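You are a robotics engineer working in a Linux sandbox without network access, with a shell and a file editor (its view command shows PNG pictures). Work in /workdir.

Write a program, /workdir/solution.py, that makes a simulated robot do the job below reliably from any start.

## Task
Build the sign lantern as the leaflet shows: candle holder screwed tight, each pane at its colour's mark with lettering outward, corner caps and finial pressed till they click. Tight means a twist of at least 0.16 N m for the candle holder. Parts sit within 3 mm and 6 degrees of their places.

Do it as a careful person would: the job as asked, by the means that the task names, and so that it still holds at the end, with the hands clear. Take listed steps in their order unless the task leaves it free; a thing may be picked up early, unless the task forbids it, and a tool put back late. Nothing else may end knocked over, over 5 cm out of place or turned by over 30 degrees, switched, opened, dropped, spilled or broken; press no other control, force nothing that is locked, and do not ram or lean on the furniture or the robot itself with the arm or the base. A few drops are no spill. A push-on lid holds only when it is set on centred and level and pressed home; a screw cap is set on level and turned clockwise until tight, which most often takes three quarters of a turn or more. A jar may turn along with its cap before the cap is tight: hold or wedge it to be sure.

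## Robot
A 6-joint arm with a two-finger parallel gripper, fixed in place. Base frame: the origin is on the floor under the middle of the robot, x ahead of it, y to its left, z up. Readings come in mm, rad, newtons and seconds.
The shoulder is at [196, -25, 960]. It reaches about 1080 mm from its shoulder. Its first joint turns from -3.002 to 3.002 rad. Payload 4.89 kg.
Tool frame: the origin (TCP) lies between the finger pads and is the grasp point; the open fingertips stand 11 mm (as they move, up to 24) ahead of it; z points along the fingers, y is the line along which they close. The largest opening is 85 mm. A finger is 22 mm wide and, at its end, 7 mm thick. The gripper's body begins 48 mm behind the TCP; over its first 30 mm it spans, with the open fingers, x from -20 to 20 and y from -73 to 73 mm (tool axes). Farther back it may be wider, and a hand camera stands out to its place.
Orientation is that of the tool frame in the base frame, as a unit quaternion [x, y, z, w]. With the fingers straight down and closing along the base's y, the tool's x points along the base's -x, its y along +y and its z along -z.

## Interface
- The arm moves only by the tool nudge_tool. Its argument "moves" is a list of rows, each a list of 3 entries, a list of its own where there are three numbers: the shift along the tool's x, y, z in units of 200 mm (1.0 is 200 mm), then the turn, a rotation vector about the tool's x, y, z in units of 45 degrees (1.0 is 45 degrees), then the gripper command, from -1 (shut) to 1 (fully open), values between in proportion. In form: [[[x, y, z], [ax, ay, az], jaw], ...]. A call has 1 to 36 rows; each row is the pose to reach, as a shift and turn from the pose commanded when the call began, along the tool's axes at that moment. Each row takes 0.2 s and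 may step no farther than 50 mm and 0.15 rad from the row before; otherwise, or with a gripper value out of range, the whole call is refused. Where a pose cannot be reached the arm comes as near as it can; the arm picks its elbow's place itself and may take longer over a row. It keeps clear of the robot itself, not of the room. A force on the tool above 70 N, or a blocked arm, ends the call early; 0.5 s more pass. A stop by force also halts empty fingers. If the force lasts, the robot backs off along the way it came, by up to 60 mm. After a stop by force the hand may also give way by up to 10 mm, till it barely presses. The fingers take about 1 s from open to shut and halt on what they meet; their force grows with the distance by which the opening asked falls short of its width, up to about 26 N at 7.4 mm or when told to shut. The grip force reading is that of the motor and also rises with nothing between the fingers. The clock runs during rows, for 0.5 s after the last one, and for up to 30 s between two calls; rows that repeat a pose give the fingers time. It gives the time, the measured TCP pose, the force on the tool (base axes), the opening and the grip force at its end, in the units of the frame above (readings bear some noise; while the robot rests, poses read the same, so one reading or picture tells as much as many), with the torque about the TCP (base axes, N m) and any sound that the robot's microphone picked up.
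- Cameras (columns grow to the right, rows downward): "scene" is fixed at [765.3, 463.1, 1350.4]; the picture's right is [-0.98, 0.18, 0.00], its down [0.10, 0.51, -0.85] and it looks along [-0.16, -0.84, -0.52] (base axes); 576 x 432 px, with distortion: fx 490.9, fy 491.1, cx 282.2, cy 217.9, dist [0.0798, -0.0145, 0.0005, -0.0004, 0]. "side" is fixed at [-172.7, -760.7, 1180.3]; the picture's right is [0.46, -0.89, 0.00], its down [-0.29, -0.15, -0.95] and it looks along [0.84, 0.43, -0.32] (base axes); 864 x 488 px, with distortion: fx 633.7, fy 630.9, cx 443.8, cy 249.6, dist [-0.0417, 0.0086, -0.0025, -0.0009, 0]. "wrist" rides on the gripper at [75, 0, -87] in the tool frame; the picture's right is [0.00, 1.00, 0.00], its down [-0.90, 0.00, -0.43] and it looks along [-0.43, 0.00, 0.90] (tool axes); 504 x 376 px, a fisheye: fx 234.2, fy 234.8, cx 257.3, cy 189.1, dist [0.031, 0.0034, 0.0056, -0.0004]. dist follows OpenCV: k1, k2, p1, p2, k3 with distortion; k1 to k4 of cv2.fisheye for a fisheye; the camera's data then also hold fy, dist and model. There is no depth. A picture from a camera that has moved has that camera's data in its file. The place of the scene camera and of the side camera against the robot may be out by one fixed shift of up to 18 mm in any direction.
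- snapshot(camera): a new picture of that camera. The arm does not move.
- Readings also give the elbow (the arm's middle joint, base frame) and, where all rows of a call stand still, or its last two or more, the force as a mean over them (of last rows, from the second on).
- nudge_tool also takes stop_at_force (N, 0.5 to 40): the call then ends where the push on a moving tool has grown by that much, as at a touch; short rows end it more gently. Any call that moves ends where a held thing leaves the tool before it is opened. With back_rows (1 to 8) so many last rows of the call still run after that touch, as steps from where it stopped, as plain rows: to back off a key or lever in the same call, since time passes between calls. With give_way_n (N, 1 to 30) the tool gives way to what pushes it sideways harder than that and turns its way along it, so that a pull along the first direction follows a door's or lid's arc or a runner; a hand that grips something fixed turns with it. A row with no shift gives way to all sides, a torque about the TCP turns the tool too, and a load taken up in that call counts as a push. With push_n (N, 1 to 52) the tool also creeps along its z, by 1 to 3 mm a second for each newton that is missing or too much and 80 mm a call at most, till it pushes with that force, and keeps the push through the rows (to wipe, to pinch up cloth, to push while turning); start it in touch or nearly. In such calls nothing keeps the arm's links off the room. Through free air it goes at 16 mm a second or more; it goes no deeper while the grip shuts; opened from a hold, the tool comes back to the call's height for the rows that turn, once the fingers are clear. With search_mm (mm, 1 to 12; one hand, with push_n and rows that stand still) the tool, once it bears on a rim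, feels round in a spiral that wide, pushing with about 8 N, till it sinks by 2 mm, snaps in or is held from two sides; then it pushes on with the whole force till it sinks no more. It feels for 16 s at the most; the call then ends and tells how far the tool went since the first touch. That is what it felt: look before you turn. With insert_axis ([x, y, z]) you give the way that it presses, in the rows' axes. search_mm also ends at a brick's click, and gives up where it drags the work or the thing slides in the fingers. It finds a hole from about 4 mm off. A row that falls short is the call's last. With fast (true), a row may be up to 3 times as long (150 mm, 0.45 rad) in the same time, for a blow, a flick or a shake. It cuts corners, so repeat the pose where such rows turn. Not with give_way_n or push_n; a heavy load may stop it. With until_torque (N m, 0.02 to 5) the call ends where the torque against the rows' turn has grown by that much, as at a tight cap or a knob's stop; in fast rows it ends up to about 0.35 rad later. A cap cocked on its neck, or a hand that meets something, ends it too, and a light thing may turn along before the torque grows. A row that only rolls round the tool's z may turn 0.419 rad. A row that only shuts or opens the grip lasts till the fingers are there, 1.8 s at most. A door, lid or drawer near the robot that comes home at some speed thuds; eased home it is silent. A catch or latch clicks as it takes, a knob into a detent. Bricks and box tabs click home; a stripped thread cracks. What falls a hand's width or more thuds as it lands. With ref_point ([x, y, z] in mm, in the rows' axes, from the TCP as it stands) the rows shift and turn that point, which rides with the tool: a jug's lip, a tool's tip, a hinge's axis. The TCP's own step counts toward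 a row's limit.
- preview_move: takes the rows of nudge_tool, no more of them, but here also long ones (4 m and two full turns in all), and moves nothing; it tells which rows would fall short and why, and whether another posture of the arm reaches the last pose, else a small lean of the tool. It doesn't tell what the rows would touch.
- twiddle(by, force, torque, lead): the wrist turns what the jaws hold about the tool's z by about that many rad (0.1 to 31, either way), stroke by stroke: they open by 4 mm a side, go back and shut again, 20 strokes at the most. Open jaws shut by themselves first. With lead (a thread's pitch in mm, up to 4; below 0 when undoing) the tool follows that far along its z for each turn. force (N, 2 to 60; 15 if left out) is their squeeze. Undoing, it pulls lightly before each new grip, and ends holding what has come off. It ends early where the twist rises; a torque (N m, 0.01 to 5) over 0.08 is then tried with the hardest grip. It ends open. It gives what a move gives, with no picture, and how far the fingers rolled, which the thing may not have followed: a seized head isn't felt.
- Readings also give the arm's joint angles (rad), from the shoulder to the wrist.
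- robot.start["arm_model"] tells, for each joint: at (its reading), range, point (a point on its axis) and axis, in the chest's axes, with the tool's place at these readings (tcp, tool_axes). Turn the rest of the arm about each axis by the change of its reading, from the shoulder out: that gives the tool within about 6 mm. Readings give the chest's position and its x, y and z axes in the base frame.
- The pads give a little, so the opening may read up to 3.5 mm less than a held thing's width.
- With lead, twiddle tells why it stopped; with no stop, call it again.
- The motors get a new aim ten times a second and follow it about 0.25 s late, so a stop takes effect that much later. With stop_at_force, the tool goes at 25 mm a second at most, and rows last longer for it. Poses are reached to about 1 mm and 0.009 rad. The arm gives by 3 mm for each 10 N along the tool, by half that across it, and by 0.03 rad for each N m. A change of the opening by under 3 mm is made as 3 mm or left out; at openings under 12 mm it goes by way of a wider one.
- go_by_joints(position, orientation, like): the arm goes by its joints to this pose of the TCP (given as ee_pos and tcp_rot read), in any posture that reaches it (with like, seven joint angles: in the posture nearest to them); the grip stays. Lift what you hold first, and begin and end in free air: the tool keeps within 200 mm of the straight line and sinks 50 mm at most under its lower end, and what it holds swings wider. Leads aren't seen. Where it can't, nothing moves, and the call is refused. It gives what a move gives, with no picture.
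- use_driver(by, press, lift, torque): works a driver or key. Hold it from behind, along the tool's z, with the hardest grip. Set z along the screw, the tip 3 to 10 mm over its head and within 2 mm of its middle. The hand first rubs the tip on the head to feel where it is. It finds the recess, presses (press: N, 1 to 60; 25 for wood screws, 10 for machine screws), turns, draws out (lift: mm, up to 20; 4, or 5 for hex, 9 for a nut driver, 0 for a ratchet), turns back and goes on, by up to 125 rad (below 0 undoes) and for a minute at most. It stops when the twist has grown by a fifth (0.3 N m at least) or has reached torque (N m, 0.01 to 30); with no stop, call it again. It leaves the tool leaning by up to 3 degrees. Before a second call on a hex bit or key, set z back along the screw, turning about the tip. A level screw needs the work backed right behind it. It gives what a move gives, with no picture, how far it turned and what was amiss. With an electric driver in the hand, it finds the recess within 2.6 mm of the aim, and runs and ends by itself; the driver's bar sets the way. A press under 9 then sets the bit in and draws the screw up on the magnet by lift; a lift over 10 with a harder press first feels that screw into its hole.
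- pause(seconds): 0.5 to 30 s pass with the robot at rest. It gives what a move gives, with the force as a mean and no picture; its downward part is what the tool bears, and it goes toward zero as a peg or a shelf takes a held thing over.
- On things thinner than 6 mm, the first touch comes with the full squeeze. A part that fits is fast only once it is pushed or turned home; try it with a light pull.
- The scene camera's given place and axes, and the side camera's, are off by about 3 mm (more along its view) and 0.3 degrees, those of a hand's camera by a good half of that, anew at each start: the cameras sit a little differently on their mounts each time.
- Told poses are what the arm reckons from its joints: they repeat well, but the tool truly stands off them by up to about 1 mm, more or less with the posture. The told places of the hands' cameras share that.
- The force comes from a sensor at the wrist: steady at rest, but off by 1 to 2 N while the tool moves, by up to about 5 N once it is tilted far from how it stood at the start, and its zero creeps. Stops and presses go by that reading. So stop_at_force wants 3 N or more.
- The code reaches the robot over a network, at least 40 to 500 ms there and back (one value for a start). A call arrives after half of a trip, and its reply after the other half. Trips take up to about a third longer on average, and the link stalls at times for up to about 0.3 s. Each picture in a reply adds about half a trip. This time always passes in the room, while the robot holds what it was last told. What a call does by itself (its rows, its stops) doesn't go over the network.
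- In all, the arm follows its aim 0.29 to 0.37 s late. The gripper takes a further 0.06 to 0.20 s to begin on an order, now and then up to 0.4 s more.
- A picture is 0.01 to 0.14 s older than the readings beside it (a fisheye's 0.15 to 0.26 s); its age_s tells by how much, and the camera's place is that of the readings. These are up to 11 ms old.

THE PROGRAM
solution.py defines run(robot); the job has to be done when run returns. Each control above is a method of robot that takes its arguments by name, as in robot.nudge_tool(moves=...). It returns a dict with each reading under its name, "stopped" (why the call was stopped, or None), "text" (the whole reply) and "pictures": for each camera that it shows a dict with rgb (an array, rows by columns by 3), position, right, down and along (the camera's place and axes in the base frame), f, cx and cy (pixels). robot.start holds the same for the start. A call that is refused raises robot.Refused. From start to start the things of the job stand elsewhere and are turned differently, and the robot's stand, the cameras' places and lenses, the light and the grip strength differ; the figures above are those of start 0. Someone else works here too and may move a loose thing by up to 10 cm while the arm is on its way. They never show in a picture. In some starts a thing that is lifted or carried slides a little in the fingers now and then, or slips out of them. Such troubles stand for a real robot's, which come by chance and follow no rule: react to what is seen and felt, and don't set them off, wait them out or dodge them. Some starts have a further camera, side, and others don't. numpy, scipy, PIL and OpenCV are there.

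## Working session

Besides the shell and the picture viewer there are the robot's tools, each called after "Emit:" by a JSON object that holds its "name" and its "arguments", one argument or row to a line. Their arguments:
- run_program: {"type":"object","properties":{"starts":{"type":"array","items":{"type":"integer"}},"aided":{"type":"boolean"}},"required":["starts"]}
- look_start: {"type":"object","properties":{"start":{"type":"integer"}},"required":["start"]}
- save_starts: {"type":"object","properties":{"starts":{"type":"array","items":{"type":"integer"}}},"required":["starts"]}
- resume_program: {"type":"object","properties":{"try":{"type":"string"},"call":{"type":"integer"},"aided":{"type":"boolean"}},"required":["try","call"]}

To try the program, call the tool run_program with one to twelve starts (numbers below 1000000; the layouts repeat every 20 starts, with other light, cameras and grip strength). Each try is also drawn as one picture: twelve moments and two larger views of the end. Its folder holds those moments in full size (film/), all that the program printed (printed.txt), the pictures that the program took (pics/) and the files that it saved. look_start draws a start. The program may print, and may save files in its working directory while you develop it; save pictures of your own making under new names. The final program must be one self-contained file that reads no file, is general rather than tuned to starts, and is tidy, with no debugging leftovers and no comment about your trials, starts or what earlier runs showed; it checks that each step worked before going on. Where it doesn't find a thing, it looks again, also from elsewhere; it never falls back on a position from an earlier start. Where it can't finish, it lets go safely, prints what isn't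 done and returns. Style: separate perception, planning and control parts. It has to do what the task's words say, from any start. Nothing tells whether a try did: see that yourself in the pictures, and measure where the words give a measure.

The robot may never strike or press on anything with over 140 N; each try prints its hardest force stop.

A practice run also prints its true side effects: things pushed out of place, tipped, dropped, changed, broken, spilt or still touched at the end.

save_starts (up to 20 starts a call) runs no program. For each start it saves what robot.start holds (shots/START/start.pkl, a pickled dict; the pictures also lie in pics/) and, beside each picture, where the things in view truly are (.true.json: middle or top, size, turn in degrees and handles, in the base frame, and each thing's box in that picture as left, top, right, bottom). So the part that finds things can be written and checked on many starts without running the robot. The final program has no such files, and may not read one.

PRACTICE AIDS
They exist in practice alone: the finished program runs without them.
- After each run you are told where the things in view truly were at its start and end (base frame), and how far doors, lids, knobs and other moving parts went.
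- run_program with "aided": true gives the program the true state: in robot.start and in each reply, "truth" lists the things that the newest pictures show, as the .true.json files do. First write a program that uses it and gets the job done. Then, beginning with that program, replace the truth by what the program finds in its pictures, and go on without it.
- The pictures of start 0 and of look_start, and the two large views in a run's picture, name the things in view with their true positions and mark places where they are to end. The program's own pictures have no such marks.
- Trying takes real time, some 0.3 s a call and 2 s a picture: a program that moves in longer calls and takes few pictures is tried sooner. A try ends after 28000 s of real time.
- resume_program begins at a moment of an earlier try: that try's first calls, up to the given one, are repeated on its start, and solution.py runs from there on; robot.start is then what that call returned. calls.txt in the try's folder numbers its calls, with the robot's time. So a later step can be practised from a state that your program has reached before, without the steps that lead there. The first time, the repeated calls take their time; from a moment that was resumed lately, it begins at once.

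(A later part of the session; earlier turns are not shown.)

```bash
cd /workdir; cat dev/src/30_perception.py
```

```text
# ======================================================================================
# Perception
# ======================================================================================


class Lens:
    """Maps between camera coordinates and pixels."""

    def __init__(self, picture):
        self.focal = np.array([picture["f"], picture.get("fy", picture["f"])])
        self.centre = np.array([picture["cx"], picture["cy"]])
        self.dist = np.array(picture.get("dist", np.zeros(5)), float)
        self.fisheye = picture.get("model") == "fisheye"

    def _bend(self, angle):
        if self.fisheye:
            return angle * np.polyval([*self.dist[3::-1], 1.0], angle ** 2)
        slope = np.tan(np.minimum(angle, 0.9))
        return slope * np.polyval([self.dist[1], self.dist[0], 1.0], slope ** 2)

    def pixels(self, points):
        off = np.hypot(points[..., 0], points[..., 1]) + 1e-9
        scale = self._bend(np.arctan2(off, points[..., 2])) / off
        return points[..., :2] * scale[..., None] * self.focal + self.centre

    def rays(self, pixels):
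        flat = (np.asarray(pixels, float) - self.centre) / self.focal
        angles = np.linspace(0, 1.5 if self.fisheye else 0.89, 600)
        angle = np.interp(np.linalg.norm(flat, axis=-1), self._bend(angles), angles)[..., None]
        return np.concatenate([unit(flat) * np.sin(angle), np.cos(angle)], -1)


def told_camera_pose(picture):
    u, _, v = np.linalg.svd(np.array([picture["right"], picture["down"], picture["along"]], float).T)
    return Pose(picture["position"], u @ v)


def sample(image, pixels):
    flat = pixels.reshape(-1, 2).astype(np.float32)
    width = 4096
    padded = np.pad(flat, ((0, -len(flat) % width), (0, 0))).reshape(-1, width, 2)
    values = cv2.remap(image, padded, None, cv2.INTER_LINEAR, borderMode=cv2.BORDER_REPLICATE)
    return values.reshape(-1, *image.shape[2:])[:len(flat)].reshape(pixels.shape[:-1] + image.shape[2:])


def colour_map(image, name):
    """For each pixel, how well it has the named colour, from 0 to 1."""
    if name == "glass":
        pale = np.log(image.min(2) + 20)
        return np.clip(3 * (pale - cv2.medianBlur(pale, 5)) + 2 * (pale - cv2.blur(pale, (11, 11))), 0, 1)
    middle, width, least, (dark, bright) = COLOURS[name]
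    hue, saturation, value = cv2.split(cv2.cvtColor(image, cv2.COLOR_RGB2HSV))
    margins = [(width - np.abs(wrap(hue - middle))) / 5, (saturation - least) / 0.12,
               (value - dark) / 20, (bright + 10 - value) / 20]
    return np.clip(0.5 + np.min(margins, 0), 0, 1).astype(np.float32)


class View:
    """A picture of the hand camera, with the tool's pose and the camera's place on the tool."""

    def __init__(self, picture, tool, mount, opening):
        self.image = picture["rgb"].astype(np.float32)
        self.lens = Lens(picture)
        self.tool, self.mount = tool, mount
        self.hand = hand_shape(round(opening))
        self._colours = {}

    @property
    def camera(self):
        return self.tool @ self.mount

    def riding(self):
        """The same picture, with places counted in the tool frame."""
        view = copy.copy(self)
        view.tool = Pose()
        return view

    def project(self, points):
        return self.lens.pixels(self.camera.inverse() @ points)

    def rays(self, pixels):
        return self.lens.rays(pixels) @ self.camera.R.T

    def colour(self, name):
        if name not in self._colours:
            self._colours[name] = colour_map(self.image, name)
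        return self._colours[name]

    def open_area(self):
        """1 for pixels that show the room, 0 for the hand and the picture's dark corners."""
        height, width = self.image.shape[:2]
        pixels = np.stack(np.meshgrid(np.arange(2, width, 4), np.arange(2, height, 4)), -1).astype(float)
        far = self.camera.p + 400 * self.rays(pixels.reshape(-1, 2))
        return cv2.resize(self.shows(far).reshape(pixels.shape[:2]).astype(np.float32), (width, height))

    def in_picture(self, pixels, border=5):
        height, width = self.image.shape[:2]
        inside = ((pixels > border) & (pixels < np.array([width, height]) - 1 - border)).all(-1)
        return inside & (np.linalg.norm(pixels - self.lens.centre, axis=-1) < 1.12 * self.lens.focal[0])

    def shows(self, points, others=()):
        """Which points are in the picture, hidden by neither the hand nor the other (shape, pose) pairs."""
        shows = self.in_picture(self.project(points))
        for shape, pose in [(self.hand, self.tool), *others]:
            back = pose.inverse()
            shows &= ~shape.hides(back @ self.camera.p, back @ points, margin=1.0 if shape is self.hand else 0.3)
        return shows


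class EdgeTrace:
    """The edges of a shape in one view, and where the picture has edges near them."""

    STEP, LEAST = 0.25, 9.0

    def __init__(self, view, shape, pose, others=()):
        points, tangents = shape.edges(pose.inverse() @ view.camera.p)
        shows = view.shows(pose @ points, others)
        self.view, self.points, self.tangents = view, points[shows], tangents[shows]
        self.pixels = view.project(pose @ self.points)
        self.along = unit(view.project(pose @ (self.points + 0.1 * self.tangents)) - self.pixels)
        self.across = self.along[:, ::-1] * [-1, 1]

    def contrast(self, reach):
        """Offsets across the edges, and the step in colour at each of them for each point."""
        offsets = np.arange(-reach - 1, reach + 1.01, self.STEP)
        line = self.pixels[:, None] + self.across[:, None] * offsets[:, None]
        colours = sum(sample(self.view.image, line + self.along[:, None] * s) for s in (-0.8, 0, 0.8)) / 3
        step = np.linalg.norm(colours[:, 8:] - colours[:, :-8], axis=2)
        light = np.linalg.norm(colours[:, 8:] + colours[:, :-8], axis=2) / 2
        return offsets[4:-4], step * np.sqrt(200 / (light + 60))

    def match(self, reach):
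        """Finds for each point the nearest clear edge within reach pixels."""
        offsets, step = self.contrast(reach + 1)
        peak = np.zeros(step.shape, bool)
        peak[:, 1:-1] = (step[:, 1:-1] >= step[:, :-2]) & (step[:, 1:-1] > step[:, 2:])
        peak &= (step > self.LEAST) & (np.abs(offsets) <= reach)
        merit = peak * np.sqrt(step) * np.exp(-0.5 * (offsets / (0.6 * reach)) ** 2)
        best = merit.argmax(1)
        height = step[np.arange(len(step)), best]
        weights = np.clip(step - 0.7 * height[:, None], 0, None) * (np.abs(offsets - offsets[best, None]) <= 1.0)
        shift = (weights * offsets).sum(1) / (weights.sum(1) + 1e-9)
        self.targets = self.pixels + self.across * shift[:, None]
        self.weights = peak.any(1) * np.minimum(1.0, height / 35.0)

    def misses(self, pose):
        return ((self.view.project(pose @ self.points) - self.targets) * self.across).sum(1)


def robust_solve(misses, weights, spreads, start, softness):
    """Gauss-Newton steps on misses(x) in pixels; spreads tell how far x may lie from zero."""
    x, free = np.array(start, float), np.flatnonzero(spreads)
    stiffness = np.diag(1.0 / np.asarray(spreads, float)[free] ** 2)
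    now = misses(x)
    slopes = np.stack([(misses(x + 0.02 * np.eye(len(x))[i]) - now) / 0.02 for i in free], 1)
    for _ in range(5):
        trust = weights / (1 + (now / softness) ** 2) / 0.6 ** 2
        normal = slopes.T @ (slopes * trust[:, None]) + stiffness
        x[free] -= np.linalg.solve(normal, slopes.T @ (trust * now) + stiffness @ x[free])
        now = misses(x)
    return x, now


class Fit:
    """A pose found from pictures; support is the share of the expected edges that were seen."""

    def __init__(self, pose, support, count):
        self.pose, self.support, self.count = pose, support, count


ON_TABLE = (20, 20, 0, 0, 0, 20)
SLIDING = (0, 0, 10, 0, 0, 0)


def fit_shape(shape, guess, views, spreads, others=(), reaches=(3.0, 2.0, 1.5, 1.2), pivot=None):
    """Moves a shape until its edges lie on those of the pictures; spreads are along the pivot's axes."""
    pivot = pivot or guess
    offset, step = pivot.inverse() @ guess, np.zeros(6)
    for reach in reaches:
        traces = [EdgeTrace(view, shape, pivot.stepped(step) @ offset, others) for view in views]
        traces = [trace for trace in traces if len(trace.points)]
        if not traces:
            return Fit(guess, 0.0, 0)
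        for trace in traces:
            trace.match(reach)
        weights = np.concatenate([trace.weights for trace in traces])

        def misses(x):
            pose = pivot.stepped(x) @ offset
            return np.concatenate([trace.misses(pose) for trace in traces])

        step, left = robust_solve(misses, weights, spreads, step, softness=0.3 * reach)
    support = np.mean(np.minimum(1, 2 * weights) * (np.abs(left) < 0.8))
    return Fit(pivot.stepped(step) @ offset, float(support), len(left))


def calibrate(base, views):
    """Finds the camera's place on the tool, and the base's pose, from views of the base."""
    x = np.zeros(12)
    spreads = (3, 3, 3, 0.4, 0.4, 0.4, 20, 20, 20, 0, 0, 20)

    def apply(values):
        for view in views:
            view.mount = CAMERA_IN_TOOL.stepped(values[:6])
        return base.stepped(values[6:])

    for reach in (7.0, 4.0, 2.0, 1.5):
        pose = apply(x)
        traces = [EdgeTrace(view, BASE, pose) for view in views]
        for trace in traces:
            trace.match(reach)
        weights = np.concatenate([trace.weights for trace in traces])

        def misses(values):
            moved = apply(values)
            return np.concatenate([trace.misses(moved) for trace in traces])

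        x, left = robust_solve(misses, weights, spreads, x, softness=0.3 * reach)
    pose = apply(x)
    seen = np.split((weights > 0) & (np.abs(left) < 0.8), np.cumsum([len(trace.points) for trace in traces])[:-1])
    return views[0].mount, Fit(pose, min(share.mean() for share in seen), len(left))


def edge_merits(shape, pose, pivot, trials, views, others=(), level_share=None):
    """For each trial step of the pivot, how much contrast lies on the shape's edges.

    level_share is the part of the merit that goes to the edges that lie level in the pictures.
    """
    reach, offset = 30, pivot.inverse() @ pose
    merits, level = [np.zeros((0, len(trials)))], [np.zeros(0)]
    for view in views:
        trace = EdgeTrace(view, shape, pose, others)
        if len(trace.points):
            trace.targets = trace.pixels
            slopes = np.stack([trace.misses(pivot.stepped(0.1 * move) @ offset) / 0.1 for move in np.eye(6)], 1)
            _, step = trace.contrast(reach)
            columns = np.clip(np.round((slopes @ trials.T + reach) / trace.STEP).astype(int), 0, step.shape[1] - 1)
            merits.append(np.take_along_axis(np.sqrt(np.minimum(step, 70)), columns, 1))
            level.append(trace.along[:, 0] ** 4)
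    level = np.concatenate(level)
    weights = np.ones(len(level))
    if level_share:
        weights = level_share * level / (level.sum() + 1e-6) + (1 - level_share) * weights / max(len(level), 1)
    return weights @ np.vstack(merits) / (weights.sum() + 1e-6)


def align(shape, guess, views, span, yaws=(0.0,), twists=(0.0,), leans=(0.0,), others=()):
    """Tries level shifts of up to span mm, turns and leans, for the pose with the most contrast on its edges."""
    shifts = np.linspace(-span, span, 2 * min(8, int(span / 0.5)) + 1)
    trials = np.array(list(itertools.product(shifts, shifts, [0], leans, [0], twists)))
    found = []
    for yaw in yaws:
        pose = Pose.upright(guess.p, guess.yaw + yaw)
        merits = edge_merits(shape, pose, pose, trials, views, others)
        found.append((merits.max(), pose.stepped(trials[merits.argmax()])))
    return max(found, key=lambda item: item[0])[1]


def fit_held(shape, hold, views, farthest, turns):
    """Where a part sits in the tool frame if it has slid down and turned about its own axes by up to turns.

    Also gives by how much the pictures speak for that pose rather than for hold.
    """
    views = [view.riding() for view in views]
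    pads = Pose([0, 0, 10], hold.R)

    def best(pose, spans, steps):
        trials = np.array(list(itertools.product(
            *[step * np.arange(-int(span / step), int(span / step) + 1) for span, step in zip(spans, steps)])))
        merits = edge_merits(shape, pose, pads, trials, views, level_share=0.6)
        merits -= 0.02 * np.abs(trials[:, [0, 3, 4, 5]]).sum(1)
        return merits.max(), pads.stepped(trials[merits.argmax()]) @ pads.inverse() @ pose

    fine, coarse = (0.25, 1, 0.25, 0.25, 0.25, 0.25), (0.75, 1, 0.5, 1.0, 0.5 if shape is POST else 1.0, 1.0)
    staying, _ = best(hold, (0.5, 0, 1.5, 0, 0.5, 0), fine)
    found = [best(hold.stepped([0, 0, -slide, 0, 0, 0]), (turns[1] / 4, 0, 1.5, *turns), coarse)
             for slide in np.arange(-6, farthest, 3.0)]
    _, pose = max(found, key=lambda item: item[0])
    moved, pose = best(pose, (0.5 * bool(turns[1]), 0, 1.0, *np.minimum(turns, 0.75)), fine)
    return pose, moved - staying


class TopMap:
    """Level slices through the room around a place, coloured from several views."""

    def __init__(self, views, centre, half_size, cell=1.5):
        self.views, self.cell = views, cell
        steps = np.arange(-half_size, half_size + cell, cell)
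        self.places = np.stack(np.meshgrid(centre[0] + steps, centre[1] + steps), -1)

    def slice(self, colour, z):
        points = np.concatenate([self.places, np.full(self.places.shape[:2] + (1,), z)], -1)
        total, weight = 0.0, 0.02
        for view in self.views:
            pixels = view.project(points)
            seen = sample(view.open_area, pixels) * (300 / np.linalg.norm(points - view.camera.p, axis=-1)) ** 2
            total, weight = total + seen * sample(view.colour(colour), pixels), weight + seen
        return (total / weight).astype(np.float32)

    def ring_mean(self, colour, z, ring):
        height, inner, outer = ring
        n = int(np.ceil(outer / self.cell))
        r = self.cell * np.hypot(*np.mgrid[-n:n + 1, -n:n + 1])
        kernel = ((r >= inner) & (r <= outer)).astype(np.float32)
        return cv2.filter2D(self.slice(colour, z + height), -1, kernel / kernel.sum())

    def likeness(self, kind, z):
        scores = [self.ring_mean(colour, z, inside) - self.ring_mean(colour, z, outside)
                  for colour, inside, outside in kind.signs]
        return (np.mean(scores, 0) + np.min(scores, 0)) / 2

    def streaks(self, score):
        """The mean of a score along the best line of a pane's length through each place, and that line's heading."""
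        n, means = int(48 / self.cell), []
        headings = np.arange(0, 180, 4)
        for yaw in headings:
            kernel = np.zeros((2 * n + 1, 2 * n + 1), np.float32)
            end = np.round(n * turn(Z, yaw)[:2, 0]).astype(int)
            cv2.line(kernel, tuple(map(int, n - end)), tuple(map(int, n + end)), 1.0)
            means.append(cv2.filter2D(score, -1, kernel / kernel.sum()))
        return np.max(means, 0), headings[np.argmax(means, 0)]

    def candidates(self, kind, z, count):
        """The likeliest places of upright parts of a kind, as (likeness, pose)."""
        score = self.likeness(kind, z)
        score, yaws = self.streaks(score) if kind.shape is PANE else (score, np.zeros(score.shape))
        found = []
        while len(found) < count and score.max() > kind.least:
            at = np.unravel_index(score.argmax(), score.shape)
            found.append((float(score[at]), Pose.upright([*self.places[at], z], yaws[at])))
            score[np.linalg.norm(self.places - self.places[at], axis=-1) < 25] = -1
        return found


def refit(kind, guess, views, span=0.0, any_yaw=False, others=()):
    """The pose of a part that stands within span mm of the guess; a pane may lean a little in its clips."""
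    if span:
        yaws = np.arange(0, 90, 5.0) if any_yaw and kind.symmetry == 90 else (0.0,)
        twists = (-2.0, -1.0, 0.0, 1.0, 2.0) if kind.symmetry else (0.0,)
        leans = np.linspace(-1.5, 1.5, 7) if kind.shape is PANE else (0.0,)
        guess = align(kind.shape, guess, views, span, yaws, twists, leans, others)
    spreads = (20, 20, 0, 2 * (kind.shape is PANE), 0, 20 * bool(kind.symmetry))
    return fit_shape(kind.shape, guess, views, spreads, others, reaches=(2.0, 1.5, 1.2))


def find_parts(kind, tops, floor, count, others):
    """The poses of up to count upright parts of a kind, where none of the other (shape, pose) pairs stands."""
    found = []
    for top in tops if count else ():
        for likeness, guess in top.candidates(kind, floor + kind.rest, kind.count + 3):
            fit = refit(kind, guess, top.views, span=8.0, any_yaw=kind.shape is not POST)
            if kind.shape is FRAME and rails_run_along_x(fit.pose, top.views):
                fit.pose = fit.pose @ Pose(R=turn(Z, 90))
            if fit.support > 0.25:
                found.append((likeness * fit.support, fit.pose))
    poses = []
    for _, pose in sorted(found, key=lambda item: -item[0]):
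        if clearance(pose.at_height(floor + 14).p[None], others + [(kind.shape, p) for p in poses]) > 5:
            poses.append(pose)
    return poses[:count]


def on_tray_or_table(kind, pose, views):
    """The pose of a part that was found at the trays' height, but may stand beside them."""
    free = fit_shape(kind.shape, pose, views, (20, 20, 10, 0, 0, 20 * bool(kind.symmetry)))
    if pose.p[2] - free.pose.p[2] < 0.6 * TRAY_FLOOR:
        return pose
    return refit(kind, free.pose.at_height(pose.p[2] - TRAY_FLOOR), views).pose


def lettering_contrast(pane, view):
    """How much the brightness varies in the middle of the face of a pane that the view shows."""
    x, z = np.meshgrid(np.arange(-36, 36, 1.0), np.arange(56, 82, 1.0))
    face = np.log(sample(view.image, view.project(pane @ np.stack([x, 0 * x, z], -1))).mean(2) + 10)
    return float(np.std(cv2.blur(face, (3, 3)) - cv2.blur(face, (21, 1))))


def lettered_side(pane, views):
    """The way that a pane's lettering faces, from views of one or both of its faces."""
    sides = {np.sign(off): lettering_contrast(pane, view) for view in views
             for off in [(pane.inverse() @ view.camera.p)[1]] if abs(off) > 35}
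    unseen = 0.06       # between the contrast of a plain face and that of a lettered one
    return pane.R[:, 1] * (1 if sides.get(1, unseen) > sides.get(-1, unseen) else -1)


def rails_run_along_x(frame, views):
    """Whether the pale rails that show in the top frame's window run along its x."""
    rails = np.array([[x, y, 0.0] for x in range(-16, 17, 4) for y in (-25, 25)])
    paleness = [np.mean([sample(view.image, view.project(frame @ points)).min(1).mean() for view in views])
                for points in fourfold(rails)[:2]]
    return paleness[0] > paleness[1]


def find_base(view):
    """Finds the base by its marks in a view from above; None if it does not show."""
    def blobs(colour):
        mask = (view.colour(colour) * view.open_area > 0.5).astype(np.uint8)
        _, _, stats, centres = cv2.connectedComponentsWithStats(mask)
        areas = stats[1:, cv2.CC_STAT_AREA]
        rays = view.rays(centres[1:][(areas > 25) & (areas < 6000)])
        return [ray / -ray[2] for ray in rays if ray[2] < -0.5]

    guesses = []
    for trio in itertools.product(*(blobs(colour) for colour in ("blue", "green", "yellow"))):
        for k in range(3):
            a, b, c = trio[k:] + trio[:k]
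            middle, span = (a + b) / 2, np.linalg.norm(a - b)
            depth = 2 * MARK / max(span, 1e-6)
            arm = (c - middle) * depth
            error = abs(np.linalg.norm(arm) - MARK) + abs(arm @ unit(a - b))
            if error < 12 and 100 < depth < 700:
                guesses.append((error, Pose.upright(view.camera.p + depth * middle, heading(a - b))))
    fits = [fit_shape(BASE, pose, [view], (20, 20, 20, 0, 0, 20), reaches=(4, 3, 2, 1.5))
            for _, pose in sorted(guesses, key=lambda guess: guess[0])[:6]]
    fits = [fit for fit in fits if fit.support > 0.6 and fit.count > 120]
    return max(fits, key=lambda fit: fit.support).pose if fits else None


def read_marks(base, views):
    """For each pane colour, the side of the base (0 to 3, in quarter turns from its x) that bears its mark."""
    likeness = np.zeros((4, 4))
    for side, points in enumerate(fourfold(np.array([[MARK, y, 0.5] for y in range(-26, 27, 4)]))):
        for view in views:
            pixels = view.project(base @ points)[view.shows(base @ points)]
            if len(pixels):
                likeness[side] += [sample(view.colour(colour), pixels).sum() for colour in PANE_COLOURS]
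    sides = max(itertools.permutations(range(4)), key=lambda order: likeness[list(order), range(4)].sum())
    return dict(zip(PANE_COLOURS, sides))


def find_trays(views, centre, floor):
    """The poses of the large teal areas on the table, with y along their longer sides."""
    top = TopMap(views, centre, 650, cell=5.0)
    mask = cv2.morphologyEx((top.slice("teal", floor + 6) > 0.5).astype(np.uint8), cv2.MORPH_CLOSE, np.ones((3, 3)))
    count, labels, stats, _ = cv2.connectedComponentsWithStats(mask)
    areas = [(stats[i, cv2.CC_STAT_AREA] * top.cell ** 2, i) for i in range(1, count)]
    outlines = [cv2.minAreaRect(top.places[labels == i].astype(np.float32))
                for area, i in sorted(areas, reverse=True)[:2] if area > 15000]
    return [Pose.upright([*middle, floor], yaw + 90 * (width > length)) for middle, (width, length), yaw in outlines]
```

```bash
cd /workdir; cat dev/src/35_planning.py
```

```text
# ======================================================================================
# Planning
# ======================================================================================

CRAMPED = 100.0     # the cost of a pose in which the hand would touch something
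BARRED = 1000.0     # the cost of a pose that the arm cannot take
LIFT = 50.0         # how far a part is raised before it is carried off
WORK_HEIGHT = 800.0     # about the height of a work table
LOOKOUT = 1090.0    # a height of the hand that is clear of all that stands on one


def tool_rotation(facing, lean=0.0):
    """Fingers down, the camera's side towards the heading facing; lean swings the tips away from that side."""
    return turn(Z, facing) @ turn(X, 180) @ turn(Y, -lean)


def facing_of(tool):
    return heading(tool.R[:, 1]) + 90.0


def viewpoint(target, distance, facing, lean=0.0):
    """The tool's pose from which the hand camera sees a place from that far."""
    R = tool_rotation(facing, lean)
    return Pose(target - R @ (CAMERA_IN_TOOL.p + distance * (turn(Y, -8) @ Z)), R)


def variants(pose, period):
    return [pose @ Pose(R=turn(Z, yaw)) for yaw in range(0, 360, period)]


def hand_points(opening):
    return np.vstack([hand_shape(round(opening)).skin, WRIST.skin])


class Reach:
    """What the arm's length and its last joint allow."""

    ARM, WRIST_OFFSET, SIDE_OFFSET, HAND = 817.0, 100.0, 134.0, 242.0

    def __init__(self, shoulder):
        self.shoulder = np.array(shoulder, float)
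        self.axis = self.shoulder * [1, 1, 0]

    def _wrist(self, tool):
        """The place of the wrist, and the normal of the plane in which the arm bends."""
        wrist = tool.p - self.HAND * tool.R[:, 2]
        out = max(np.linalg.norm((wrist - self.axis)[:2]), 200.0)
        return wrist, turn(Z, self.bearing(wrist) - np.degrees(np.arcsin(self.SIDE_OFFSET / out)))[:, 1]

    def spare(self, tool):
        """By how much the arm could stretch farther."""
        wrist, normal = self._wrist(tool)
        forearm_end = wrist - self.SIDE_OFFSET * normal - self.WRIST_OFFSET * unit(np.cross(tool.R[:, 2], normal))
        return self.ARM - np.linalg.norm(forearm_end - self.shoulder)

    def wrist_roll(self, tool):
        """How far the tool is turned from the middle of the last joint's range."""
        across = tool.R.T @ self._wrist(tool)[1]
        return float(np.degrees(np.arctan2(-across[0], across[1])))

    def allows(self, tool):
        return abs(self.wrist_roll(tool)) < 166 and self.spare(tool.raised(LIFT)) > 8

    def drawn_in(self, tool, spare=8.0):
        """The pose, drawn towards the robot as far as it takes to reach it."""
        while self.spare(tool) < spare:
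            tool = tool.shifted(-2 * unit((tool.p - self.axis) * [1, 1, 0]))
        return tool

    def bearing(self, p):
        """The heading from the arm's first joint to a place."""
        return heading(p - self.axis)

    def easy_facing(self, p):
        return self.bearing(p) + 180.0

    def swing(self, start, end):
        """The turn about the vertical from one pose to another that keeps the last joint within its range."""
        return wrap(self.bearing(end.p) - self.bearing(start.p)) + self.wrist_roll(end) - self.wrist_roll(start)

    def between(self, start, end, shares):
        swing = self.swing(start, end)
        unswung = Pose(end.p, turn(Z, -swing) @ end.R)
        poses = [start.towards(unswung, share) for share in shares]
        return [Pose(pose.p, turn(Z, swing * share) @ pose.R) for share, pose in zip(shares, poses)]


class Grip:
    """How a kind of part is taken: the TCP in the part's frame, and the width there.

    The tool stands upright and centred if it can. The leans and the offsets along the pads serve for parts that
    are too far away for that, or too close to other things.
    """

    def __init__(self, height, width, aside=0.0, spare=18.0, leans=(0, 10, 18, 26), offsets=(0, 5, -5)):
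        self.point, self.width, self.opening = np.array([0.0, aside, height]), width, width + spare
        self.stances = list(itertools.product(leans, offsets))

    def tool(self, part_pose, lean, offset):
        place = self.point + [offset, 0, 11 * np.sin(np.radians(abs(lean)))]
        return part_pose @ Pose(place, tool_rotation(0.0, lean))


GRIPS = {HOLDER: Grip(27, 44.6, offsets=(0,)), CANDLE: Grip(42, 16), CHIMNEY: Grip(50, 38),
         POST: Grip(88, 18, leans=(0, 8, 14, 20, 26, 32, 40, 48), offsets=(0,)),
         PANE: Grip(95, 3, spare=13, leans=(0, 10, -10, 18, -18, 26, -26, 34, -34), offsets=(0,)),
         FRAME: Grip(19, 32, aside=54), CAP: Grip(26.5, 16.8), ROOF: Grip(64.7, 20), FINIAL: Grip(27, 24.8)}


class Part:
    """A part of the kit, and where it was last seen."""

    def __init__(self, kind, pose):
        self.kind, self.shape, self.pose = kind, kind.shape, pose
        self.home = pose                        # where it stood at first
        self.grip, self.lean, self.offset = GRIPS[kind.shape], 0, 0
        self.period = kind.symmetry or 15       # the turn from one way of fitting it to the next
        self.seat = None                        # its pose on the base, once it is fitted
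        self.front = None                       # which way a pane's lettering faces

    @property
    def upright(self):
        """Its pose once the fingers have set it straight."""
        pads = Z * (self.grip.point[2] - 12)
        return Pose.upright(self.pose @ pads - pads, self.pose.yaw)

    @property
    def grasp(self):
        return self.tool_at(self.upright)

    def tool_at(self, pose):
        return self.grip.tool(pose, self.lean, self.offset)

    def ways(self):
        """Its pose, counted in all the ways that it can be taken."""
        return variants(self.pose, 180 if self.shape is FRAME else self.period)

    def hold_in(self, tool):
        """Its pose in the frame of a tool whose fingers have closed on it and so lined it up."""
        meant, seen = self.tool_at(Pose()).inverse(), tool.inverse() @ self.upright
        R = turn(rotation_vector(seen.R @ meant.R.T) * [0, 1, self.shape is ROOF], 1.0) @ meant.R
        return Pose((seen @ self.grip.point) * [1, 0, 1] - R @ self.grip.point, R)

    def play(self, knocked):
        """How far it can slide down in the fingers, and turn there about each of its axes."""
        overlap = min(42.0, self.shape.height - self.grip.point[2] + fingertip_lead(self.grip.width))
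        if self.shape in (FRAME, ROOF):
            return overlap, (8, 5, 0) if self.shape is FRAME else (0, 6, 10)
        return overlap, (0, 14 if self.lean else 4 * knocked, 0)


class Seat:
    """Where a part goes, in the frame of the base or of a fitted part, the anchor.

    mouth is the height over the seat at which the part can first touch something, rim the last at which it can
    be caught. A part that stops well under the rim is home, and has only slid a little in the fingers.
    """

    def __init__(self, pose, mouth, rim=None, anchor=None):
        self.pose, self.mouth, self.anchor = pose, mouth, anchor
        self.slack = np.clip((rim or mouth) - 5, 3, 38)


class Kit:
    """What is known of the kit: where the base and the parts stand, and what the fingers hold."""

    def __init__(self):
        self.base, self.marks, self.trays, self.parts = None, None, [], []
        self.fixtures, self.bumps = [], []      # (shape, pose) of racks and rims, and of what the fingers ran into
        self.held, self.hold = None, None       # the part in the fingers, and its pose in the tool frame

    @property
    def floor(self):
        """The height of the trays' floors."""
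        return self.base.p[2] - BASE_HEIGHT + TRAY_FLOOR

    def note_fixtures(self):
        """The places of the racks follow from those of the parts in them."""
        posts = [post.pose for post in self.named("post")]
        self.fixtures = [(RACK, Pose(np.mean([post.p for post in posts], 0), posts[0].R)),
                         (RAILS, self.named("top frame")[0].pose), *[(TRAY_RIM, tray) for tray in self.trays],
                         *[(CLIPS, part.pose) for part in self.parts if part.shape is PANE]]

    def named(self, name):
        return [part for part in self.parts if part.kind.name == name]

    def loose(self, name):
        return [part for part in self.named(name) if not part.seat]

    def fitted(self, name):
        return [part for part in self.named(name) if part.seat]

    def pose_of(self, part):
        """Where a part stands; None is the base."""
        if part is None:
            return self.base
        return self.base @ part.seat if part.seat else part.pose

    def things(self, but=None, opaque=False):
        """(shape, pose) of the parts that stand about."""
        return [(part.shape, self.pose_of(part)) for part in self.parts
                if part not in (but, self.held) and not (opaque and part.shape is CHIMNEY)]

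    def taken_places(self, but=None):
        return self.things(but) + [(BASE, self.base)]

    def obstacles(self, but=None):
        return self.taken_places(but) + self.fixtures + self.bumps


class Planner:
    """Chooses grasps, seats and ways."""

    def __init__(self, kit, reach):
        self.kit, self.reach = kit, reach

    def cost(self, part, pose):
        """How awkward it is to have the hand on a part in a pose: close to things, or with the wrist turned far."""
        tool = part.tool_at(pose)
        if not self.reach.allows(tool):
            return BARRED
        roll = wrap(facing_of(tool) - self.reach.easy_facing(tool.p))
        room = clearance(tool @ hand_points(part.grip.opening), self.kit.obstacles(but=part), enough=15.0)
        return (roll / 45) ** 2 + (15 - room) + CRAMPED * (room < 1.5)

    def choose_grasp(self, part, seat_for=None):
        """Sets the way and the stance for taking a part; seat_for tells the seat, where that hangs on the way."""
        ways, options = part.ways(), []
        for part.lean, part.offset in part.grip.stances:
            for way in ways:
                cost = self.cost(part, way) + (self.cost(part, self.kit.base @ seat_for(way)) if seat_for else 0)
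                options.append((cost, way, part.lean, part.offset))
            cost, *choice = min(options, key=lambda option: option[0])
            if cost < CRAMPED:
                break
        if cost >= BARRED:
            raise Trouble(f"the {part.kind.name} is out of reach")
        part.pose, part.lean, part.offset = choice

    def handiest(self, part, pose, origin=Pose()):
        """The handiest of the ways in which the held part can stand in a place, which is counted from origin."""
        return min(variants(pose, part.period), key=lambda way: self.cost(part, origin @ way))

    def riding_points(self, opening):
        """Points on the hand and on what it holds, with room for that to slide down."""
        kit = self.kit
        held = [kit.hold @ (kit.held.shape.skin - slide * Z) for slide in (0, 28) if kit.held]
        return np.vstack([hand_points(opening), *held])

    def lifted_clear(self, tool, opening):
        """The pose, raised until the hand keeps clear of all things, and within reach."""
        points, obstacles = self.riding_points(opening), self.kit.obstacles()
        while clearance(self.reach.drawn_in(tool) @ points, obstacles) < 10:
            tool = tool.raised(8)
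        return self.reach.drawn_in(tool)

    def route(self, start, goal, opening):
        """The stops of a way that passes above all things."""
        points, obstacles = self.riding_points(opening), self.kit.obstacles()
        angle = np.linalg.norm(rotation_vector(start.R.T @ goal.R))
        count = int(np.linalg.norm(goal.p - start.p) / 30 + angle / 15) + 2
        z = max(start.p[2], goal.p[2])
        for pose in self.reach.between(start, goal, np.linspace(0, 1, count + 1)[1:-1]):
            while clearance(pose.at_height(z) @ points, obstacles) < 10:
                z += 8
        return self.reach.drawn_in(start.at_height(z)), self.reach.drawn_in(goal.at_height(z)), goal
```

```bash
cd /workdir; cat dev/src/40_control.py
```

```text
# ======================================================================================
# Control
# ======================================================================================


class Slipped(Trouble):
    """The held part has left the fingers."""


class Arm:
    """Moves the arm and the fingers, and keeps their latest readings."""

    ROW_SHIFT, ROW_TURN, CALL_ROWS = 42.0, 7.8, 36
    GIVE = np.array([0.3, 0.3, 0.45])       # mm for each newton

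    def __init__(self, robot):
        self.robot = robot
        self.reach = Reach(np.array(robot.start["arm_model"]["point"][0]) + robot.start["chest position"])
        self.mount, self.camera_offsets = CAMERA_IN_TOOL, []
        self.jaw = 1.0
        self.least_opening = -1.0       # fingers that close farther than this have lost what they held
        self.clicked = False
        self._read(robot.start)
        self.aim = self.tool

    def _read(self, reply):
        self.tool = Pose(reply["ee_pos"], Rotation.from_quat(reply["tcp_rot"]).as_matrix())
        self.force, self.torque = np.array(reply["contact_force"]), np.array(reply["ft_torque"])
        self.opening, self.stopped, self.text = reply["grip_width"], reply["stopped"], reply["text"]
        self.clicked |= any(line.startswith("heard") and ("snap" in line or "click" in line)
                            for line in self.text.splitlines())

    def send(self, poses, **options):
        """One call through the given poses. Returns whether it ran to its end."""
        start = self.aim
        steps = [start.inverse() @ pose for pose in poses]
        rows = [[(step.p / 200).tolist(), (rotation_vector(step.R) / 45).tolist(), self.jaw] for step in steps]
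        try:
            self._read(self.robot.nudge_tool(moves=rows, **options))
        except self.robot.Refused as refusal:
            raise Trouble(f"a move was refused: {refusal}") from refusal
        if "out of reach" in self.text:
            self.aim, self.stopped = self.tool, "out of reach"
        elif "the measured one" in self.text:
            self.aim = self.tool
        elif self.stopped or "push_n" in options:
            turned_too = not np.allclose(start.R, poses[-1].R, atol=1e-6)
            self.aim = Pose(self.tool.p, self.tool.R if turned_too else start.R)
        else:
            self.aim = poses[-1]
        if self.opening < self.least_opening:
            self.least_opening = -1.0
            raise Slipped("it slipped out of the fingers")
        return not self.stopped

    def _leg(self, start, end):
        """Rows along a straight line, easing in and out."""
        swing = self.reach.swing(start, end)
        angle = abs(swing) + np.linalg.norm(rotation_vector(start.R.T @ turn(Z, -swing) @ end.R))
        count = int(np.ceil(max(np.linalg.norm(end.p - start.p) / self.ROW_SHIFT, angle / self.ROW_TURN))) + 3
        ramp = np.minimum(1.0, np.minimum(np.arange(1, count + 1), np.arange(count, 0, -1)) / 4)
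        return self.reach.between(start, end, np.cumsum(ramp) / ramp.sum())

    def move(self, *stops):
        """Goes through free air by way of the given poses."""
        poses, last = [], self.aim
        for stop in stops:
            if np.linalg.norm(stop.p - last.p) > 0.05 or not np.allclose(stop.R, last.R, atol=1e-3):
                poses += self._leg(last, stop)
                last = stop
        poses.append(last)
        while poses:
            count = 1
            while (count < min(len(poses), self.CALL_ROWS)
                   and np.linalg.norm(rotation_vector(self.aim.R.T @ poses[count].R)) < 165):
                count += 1
            if not self.send(poses[:count]):
                raise Trouble(f"the arm was stopped: {self.stopped}")
            poses = poses[count:]
        if np.linalg.norm(self.tool.p - self.aim.p) > 1.5:
            self.aim = Pose(self.tool.p, self.aim.R)

    def settle(self, target, point=(0, 0, 0)):
        """Corrects the pose in small steps until a point that rides with the tool is where target puts it."""
        for step in range(5):
            twist = rotation_vector(target.R @ self.tool.R.T)
            twist = twist * (np.abs(twist) > 0.4) * (step < 2)
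            error = target @ point - Pose(self.tool.p, turn(twist, 1.0) @ self.tool.R) @ point
            error = error * (np.abs(error) > [0.58, 0.58, 1.5])
            if not twist.any() and not error.any():
                return
            self.move(Pose(self.aim.p + error, turn(twist, 1.0) @ self.aim.R))

    def feel(self, shift, force=4.0, row=1.0):
        """Goes slowly by a shift until something pushes back. Returns whether it did."""
        count = int(np.ceil(np.linalg.norm(shift) / row))
        poses = [self.aim.shifted(shift * (k + 1) / count) for k in range(count)]
        for k in range(0, count, self.CALL_ROWS):
            if not self.send(poses[k:k + self.CALL_ROWS], stop_at_force=force):
                return True
        return False

    def press(self, force, **options):
        """Pushes straight down with a force, and eases off again."""
        idle = self.force
        self.send([self.aim] * 4, push_n=force, insert_axis=(self.aim.R.T @ -Z).tolist(), **options)
        self.send([self.aim.shifted(self.GIVE * (self.force - idle))] * 2)
        self.aim = Pose(self.tool.p, self.aim.R)

    def roll(self, degrees, torque):
        """Turns clockwise about the fingers' line until the twist grows by torque. Returns whether it did."""
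        count = int(np.ceil(degrees / 9))
        return not self.send([self.aim.stepped([0, 0, 0, 0, 0, degrees * (k + 1) / count]) for k in range(count)],
                             until_torque=torque)

    def twist(self):
        """The torque against a clockwise turn, as a mean at rest."""
        readings = []
        for _ in range(3):
            self.send([self.aim])
            readings.append(self.torque[2])
        return float(np.mean(readings))

    def set_opening(self, opening):
        """Takes effect with the next move."""
        self.jaw = float(np.clip(2 * opening / 85 - 1, -1, 1))

    def work_fingers(self, opening):
        self.set_opening(opening)
        self.send([self.aim] * 3)

    def look(self):
        """A picture of the hand camera; it also gives the finest reading of the tool's pose."""
        picture = self.robot.snapshot(camera="wrist")["pictures"]["wrist"]
        tool = told_camera_pose(picture) @ CAMERA_IN_TOOL.inverse()
        if len(self.camera_offsets) < 12:
            self.camera_offsets.append(tool.p - self.tool.p)
        self.tool = tool.shifted(-np.mean(self.camera_offsets, 0))
        return View(picture, self.tool, self.mount, self.opening)


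class Worker:
    """Moves the arm among the things of the kit."""

    def __init__(self, arm, kit):
        self.arm, self.kit, self.reach = arm, kit, arm.reach
        self.planner = Planner(kit, arm.reach)

    def travel(self, goal):
        self.arm.move(*self.planner.route(self.arm.aim, goal, self.arm.opening))


class Scout(Worker):
    """Takes the hand camera to where things can be seen, and keeps the record of the kit true."""

    def look_at(self, place, distance, swing=0.0, lean=0.0):
        pose = viewpoint(place, distance, self.reach.easy_facing(place) + swing, lean)
        self.travel(self.planner.lifted_clear(pose, self.arm.opening))
        return self.arm.look()

    def scan(self, place, distance, half_size, attempt=0):
        """A map of what stands around a place, from three sides; each attempt is from elsewhere."""
        shift = (0, 35, -35)[attempt % 3]
        views = [self.look_at(place, distance, swing + shift, lean) for swing, lean in ((-55, 22), (0, 3), (55, 22))]
        return TopMap(views, place, half_size, cell=2.0)

    def find_lantern(self, bearing):
        """Finds the base from high up, and learns from it how the camera sits on the hand."""
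        arm, kit = self.arm, self.kit
        arm.move(arm.aim.at_height(LOOKOUT))
        for aside, out in (0, 600), (0, 480), (-25, 620), (25, 620), (-50, 600), (50, 600), (0, 720):
            way = turn(Z, bearing + aside)[:, 0]
            arm.move(Pose(self.reach.axis + out * way + LOOKOUT * Z, tool_rotation(bearing + aside + 180)))
            base = find_base(arm.look())
            if base is None:
                continue
            facing, views = self.reach.easy_facing(base.p), []
            for swing, lean, distance in (-80, 0, 190), (0, -22, 215), (0, 25, 200), (80, 0, 190), (0, 0, 170):
                arm.move(self.reach.drawn_in(viewpoint(base.p, distance, facing + swing, lean), spare=25))
                views.append(arm.look())
            mount, fit = calibrate(base, views)
            arm.move(arm.aim.at_height(1000))
            if fit.support > 0.5:
                arm.mount, kit.base, kit.marks = mount, fit.pose, read_marks(fit.pose, views)
                return
        raise Trouble("the base was not found")

    def find_kit(self):
        """Finds the trays, and all parts on them."""
        kit = self.kit
        for attempt, swing in enumerate((0, 60, -60)):
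            kit.trays = find_trays([self.look_at(kit.base.p, 430, swing)], kit.base.p, kit.floor)
            tops = [self.scan(tray.p, 340, 250, attempt) for tray in kit.trays]
            for kind in KINDS.values():
                wanted = kind.count - len(kit.named(kind.name))
                poses = find_parts(kind, tops, kit.floor, wanted, kit.taken_places())
                kit.parts += [Part(kind, pose) for pose in poses]
            missing = [kind.name for kind in KINDS.values() if len(kit.named(kind.name)) < kind.count]
            if not missing:
                self.line_up_posts([view for top in tops for view in top.views])
                kit.note_fixtures()
                return
        raise Trouble(f"not found: {', '.join(missing)}")

    def line_up_posts(self, views):
        """The posts stand square to their rack, and the row tells best how they are turned."""
        posts = self.kit.loose("post")
        views = [view for view in views if np.linalg.norm(view.camera.p - posts[0].pose.p) < 520]
        for _ in range(2):
            places = np.array([post.pose.p for post in posts])
            row = heading(np.linalg.svd(places - places.mean(0))[2][0])
            for post in posts:
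                post.pose = Pose.upright(post.pose.p, row)
                self.sight(post, views, 6.0)

    def sight(self, part, views, span=0.0):
        """Measures a loose part anew. Returns whether it is there."""
        fit = refit(part.kind, part.pose, views, span, others=self.kit.things(but=part, opaque=True))
        if fit.support > 0.4:
            part.pose = Pose(fit.pose.p, part.pose.R) if part.shape is POST else fit.pose
        return fit.support > 0.4

    def search_for(self, part, attempt):
        """Looks for a part around the place where it was last seen, and then on the trays."""
        kit = self.kit
        for place, distance, half_size in [(part.pose.p, 300, 170)] + [(tray.p, 340, 300) for tray in kit.trays]:
            top = self.scan(place, distance, half_size, attempt)
            for pose in find_parts(part.kind, [top], kit.floor, 1, kit.taken_places(but=part)):
                if part.shape is POST:      # it can stand only in its rack, and square to it
                    part.pose = Pose(pose.p, part.pose.R)
                    self.sight(part, top.views, 6.0)
                else:
                    part.pose = on_tray_or_table(part.kind, pose, top.views)
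                return
        raise Trouble(f"the {part.kind.name} was not found standing anywhere")

    def check_lantern(self, view):
        """Measures anew where the lantern stands. Returns whether it is about where it was."""
        kit = self.kit
        top = next(iter(kit.fitted("top frame")), None)
        others = kit.things(but=top, opaque=True) + [(kit.held.shape, view.tool @ kit.hold)]
        fit = fit_shape(FRAME if top else BASE, kit.pose_of(top), [view], ON_TABLE, others)
        if fit.count > 50 and fit.support > 0.5:
            seen = fit.pose @ top.seat.inverse() if top else fit.pose
            shift = np.linalg.norm(seen @ BASE.skin - kit.base @ BASE.skin, axis=1).max()
            kit.base = kit.base.towards(seen, 1.0 if top or shift > 4 else 0.25)
        return fit.count <= 50 or fit.support > 0.5

    def search_for_lantern(self):
        """Finds the base again by its marks."""
        kit = self.kit
        for distance, swing in (300, 0), (340, 70), (340, -70):
            view = self.look_at(kit.base.p, distance, swing)
            base = find_base(view)
            if base:
                base = fit_shape(BASE, base.at_height(kit.base.p[2]), [view], ON_TABLE).pose
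                kit.base = base @ Pose(R=turn(Z, 90 * (read_marks(base, [view])["blue"] - kit.marks["blue"])))
                return

    def check_anchor(self, anchor, view):
        """Measures anew a fitted part on which the held one is to go; the lantern's top has some play."""
        kit = self.kit
        others = kit.things(but=anchor, opaque=True) + [(kit.held.shape, view.tool @ kit.hold)]
        shape, yaw = (POST_PIN, 0) if anchor.shape is POST else (anchor.shape, 3)
        fit = fit_shape(shape, kit.pose_of(anchor), [view], (1.5, 1.5, 0, 0, 0, yaw), others)
        if fit.count > 12 and fit.support > 0.5:
            anchor.seat = kit.base.inverse() @ fit.pose

    def confirm(self, part):
        """Sees that a part stands on its seat, if need be from other sides."""
        kit, pose = self.kit, self.kit.pose_of(part)
        spreads = (2, 2, 2, 0, 0, 3 * bool(part.kind.symmetry))
        for swing in None, 0, 70, -70:
            view = self.arm.look() if swing is None else self.look_at(pose.p, 280, swing, 15)
            fit = fit_shape(part.shape, pose, [view], spreads, kit.things(but=part, opaque=True))
            if fit.support > 0.45 and np.linalg.norm((fit.pose.p - pose.p)[:2]) < 4:
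                return
        raise Trouble(f"the {part.kind.name} does not stand on its seat")


class Fitter(Worker):
    """Takes parts, brings them onto their seats and lets go of them."""

    def __init__(self, arm, kit, scout):
        super().__init__(arm, kit)
        self.scout = scout
        self.first_hold = None      # the held part's pose in the tool frame when it was taken

    # ---- Taking ----

    def take(self, part, seat_for=None):
        for attempt in range(6):
            if self.try_to_take(part, seat_for):
                self.kit.bumps = []
                self.arm.move(self.arm.aim.raised(LIFT))
                return
            place = part.pose.p
            self.scout.search_for(part, attempt)
            if np.linalg.norm(part.pose.p - place) > 5:     # what the fingers met may have been the part itself
                self.kit.bumps = []
        raise Trouble(f"the {part.kind.name} could not be taken")

    def look_over(self, part):
        """Pictures of a part from above it: one, or one from each side of a pane."""
        views = []
        for side in (-65, 65) if part.shape is PANE else (0,):
            self.travel(self.reach.drawn_in(part.grasp.stepped([0, side, -80, 0, 0, 0])))
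            views.append(self.arm.look())
        return views

    def try_to_take(self, part, seat_for):
        arm, kit = self.arm, self.kit
        arm.set_opening(part.grip.opening)
        self.planner.choose_grasp(part)
        views = self.look_over(part)
        if not self.scout.sight(part, views, 4.0):
            return False
        if part.shape is PANE:
            part.front = lettered_side(part.pose, views)
            self.planner.choose_grasp(part, seat_for)
        hover = self.reach.drawn_in(part.grasp.stepped([0, 0, -80, 0, 0, 0]))
        if part.shape is PANE:
            self.travel(hover)
        arm.move(hover, part.grasp.stepped([0, 0, -55, 0, 0, 0]))
        if arm.feel(part.grasp.p - arm.aim.p, force=8.0, row=5.0):
            kit.bumps.append((fingertips(arm.opening), arm.tool))
        else:
            views.append(arm.look())
            if refit(part.kind, part.pose, views[-1:]).support > 0.35 and self.scout.sight(part, views):
                arm.settle(part.grasp)
                arm.work_fingers(0)
                if abs(arm.opening - part.grip.width) < 2.5:
                    kit.held, kit.hold = part, part.hold_in(arm.look().tool)
                    self.first_hold, arm.least_opening = kit.hold, 0.4 * part.grip.width
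                    return True
                arm.work_fingers(part.grip.opening)
        arm.move(arm.aim.stepped([0, 0, -20, 0, 0, 0]), hover)
        return False

    # ---- Fitting ----

    def above(self, seat, height):
        """The tool's pose that holds the part at a height over its seat."""
        return (self.kit.pose_of(seat.anchor) @ seat.pose).raised(height) @ self.kit.hold.inverse()

    def gap(self, seat):
        """How high the held part is over its seat."""
        return self.arm.tool.p[2] - self.above(seat, 0).p[2]

    def depth(self, seat):
        """How far the tool may have to go down, if the part has slid less than the pictures tell."""
        return self.gap(seat) + max(0.0, (self.arm.tool.R @ (self.first_hold.p - self.kit.hold.p))[2])

    def measure_hold(self, views, doubt):
        """Finds how the part sits in the fingers."""
        part = self.kit.held
        hold, gain = fit_held(part.shape, self.first_hold, views, *part.play(doubt))
        if len(views) > 1:
            newest, newest_gain = fit_held(part.shape, self.first_hold, views[-1:], *part.play(doubt))
            if newest_gain > gain + 0.3:
                hold, gain = newest, newest_gain
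        shift = np.linalg.norm(hold @ part.shape.skin - self.first_hold @ part.shape.skin, axis=1).max()
        self.kit.hold = hold if shift > 2 and gain > (0.12 if doubt else 0.25) else self.first_hold

    def measure(self, seat, views, doubt):
        """Measures the held part and its seat. Returns whether the lantern is there."""
        if self.kit.held.shape is not PANE:     # a pane shows only its edge; the touch tells how far it has slid
            self.measure_hold(views, doubt)
        if not self.scout.check_lantern(views[-1]):
            return False
        if seat.anchor and seat.anchor.shape is not FRAME:
            self.scout.check_anchor(seat.anchor, views[-1])
        return True

    def line_up(self, seat, attempt):
        """Brings the held part to just over the mouth of its seat, and looks on the way. Returns whether it is there."""
        arm, high, low = self.arm, seat.mouth + 42, seat.mouth + 9
        aside = turn(Z, facing_of(self.above(seat, 0)) + 45 + 90 * attempt) @ (26 * X)
        self.travel(self.above(seat, high).shifted(aside))
        views = [arm.look()]
        if self.measure(seat, views, attempt > 0):
            arm.move(self.above(seat, high))
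            bumped = arm.feel(Z * (low - high), row=4.0)
            if bumped:
                arm.move(arm.aim.raised(8))
            views.append(arm.look())
            if self.measure(seat, views, attempt > 0 or bumped):
                target = self.above(seat, max(low, min(self.gap(seat), high)))
                arm.move(arm.aim.at_height(target.p[2]))
                arm.settle(target, self.kit.hold.p)
                return True
        self.scout.search_for_lantern()
        return False

    def lower(self, seat):
        """Lowers the held part until it bears, and helps it over a rim."""
        arm = self.arm
        arm.feel(-Z * (self.depth(seat) + 5), row=max(1.0, self.gap(seat) / 35))
        if self.gap(seat) > 3:
            arm.press(10)
        if self.gap(seat) > seat.slack:
            arm.press(12, search_mm=3)

    def slide_in(self, seat):
        """Lowers the held pane between two pins and down two grooves; where it is stopped, it tries beside."""
        arm, middle = self.arm, self.arm.aim
        for aside in [0 * X] + [step * way for size in (1.2, 2.4) for way in (Y, X) for step in (size, -size)]:
            arm.move(middle.shifted(self.kit.base.R @ seat.pose.R @ aside).at_height(arm.aim.p[2]))
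            if not arm.feel(Z * (POST_LENGTH - 12 - self.gap(seat)), force=3.0, row=1.3):
                arm.feel(-Z * (self.gap(seat) + 5), force=6.0, row=3.2)
                return
            arm.move(arm.aim.raised(5))

    def insert(self, seat):
        """Brings the held part onto its seat; the touch has to come at the right height."""
        arm, part = self.arm, self.kit.held
        for attempt in range(6):
            if self.line_up(seat, attempt):
                (self.slide_in if part.shape is PANE else self.lower)(seat)
                if self.depth(seat) > -3 and self.gap(seat) < seat.slack:
                    return
                arm.move(arm.aim.raised(seat.mouth + 42 - self.gap(seat)))
        raise Trouble(f"the {part.kind.name} does not go into its place")

    def let_go(self):
        arm, kit = self.arm, self.kit
        arm.least_opening = -1.0
        arm.work_fingers(kit.held.grip.width + 14)
        kit.held = None
        arm.move(arm.aim.stepped([0, 0, -55, 0, 0, 0]))

    def leave_on(self, seat):
        """Leaves the held part on its seat, and sees that it stands there."""
        part = self.kit.held
        part.seat = seat.anchor.seat @ seat.pose if seat.anchor else seat.pose
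        self.let_go()
        self.scout.confirm(part)

    def press_from_above(self, part):
        """Presses with shut fingers on the top of a fitted part until it clicks."""
        arm = self.arm
        top = self.kit.pose_of(part).p + Z * (part.shape.height + fingertip_lead(0))
        arm.work_fingers(0)
        self.travel(Pose(top + 10 * Z, tool_rotation(self.reach.easy_facing(top))))
        arm.feel(-15 * Z)
        for force in 24, 32, 40:
            if not arm.clicked:
                arm.press(force)
        arm.move(arm.aim.raised(30))

    def set_down(self, pose):
        """Sets the held part down on its tray."""
        arm, part = self.arm, self.kit.held
        tool = pose @ self.kit.hold.inverse()
        self.travel(tool.raised(LIFT))
        arm.feel(-Z * (LIFT + 5), row=2.0)
        if part.kind.rest and arm.tool.p[2] - tool.p[2] > 4:
            arm.press(10, search_mm=4)
        part.pose = pose
        self.let_go()
```

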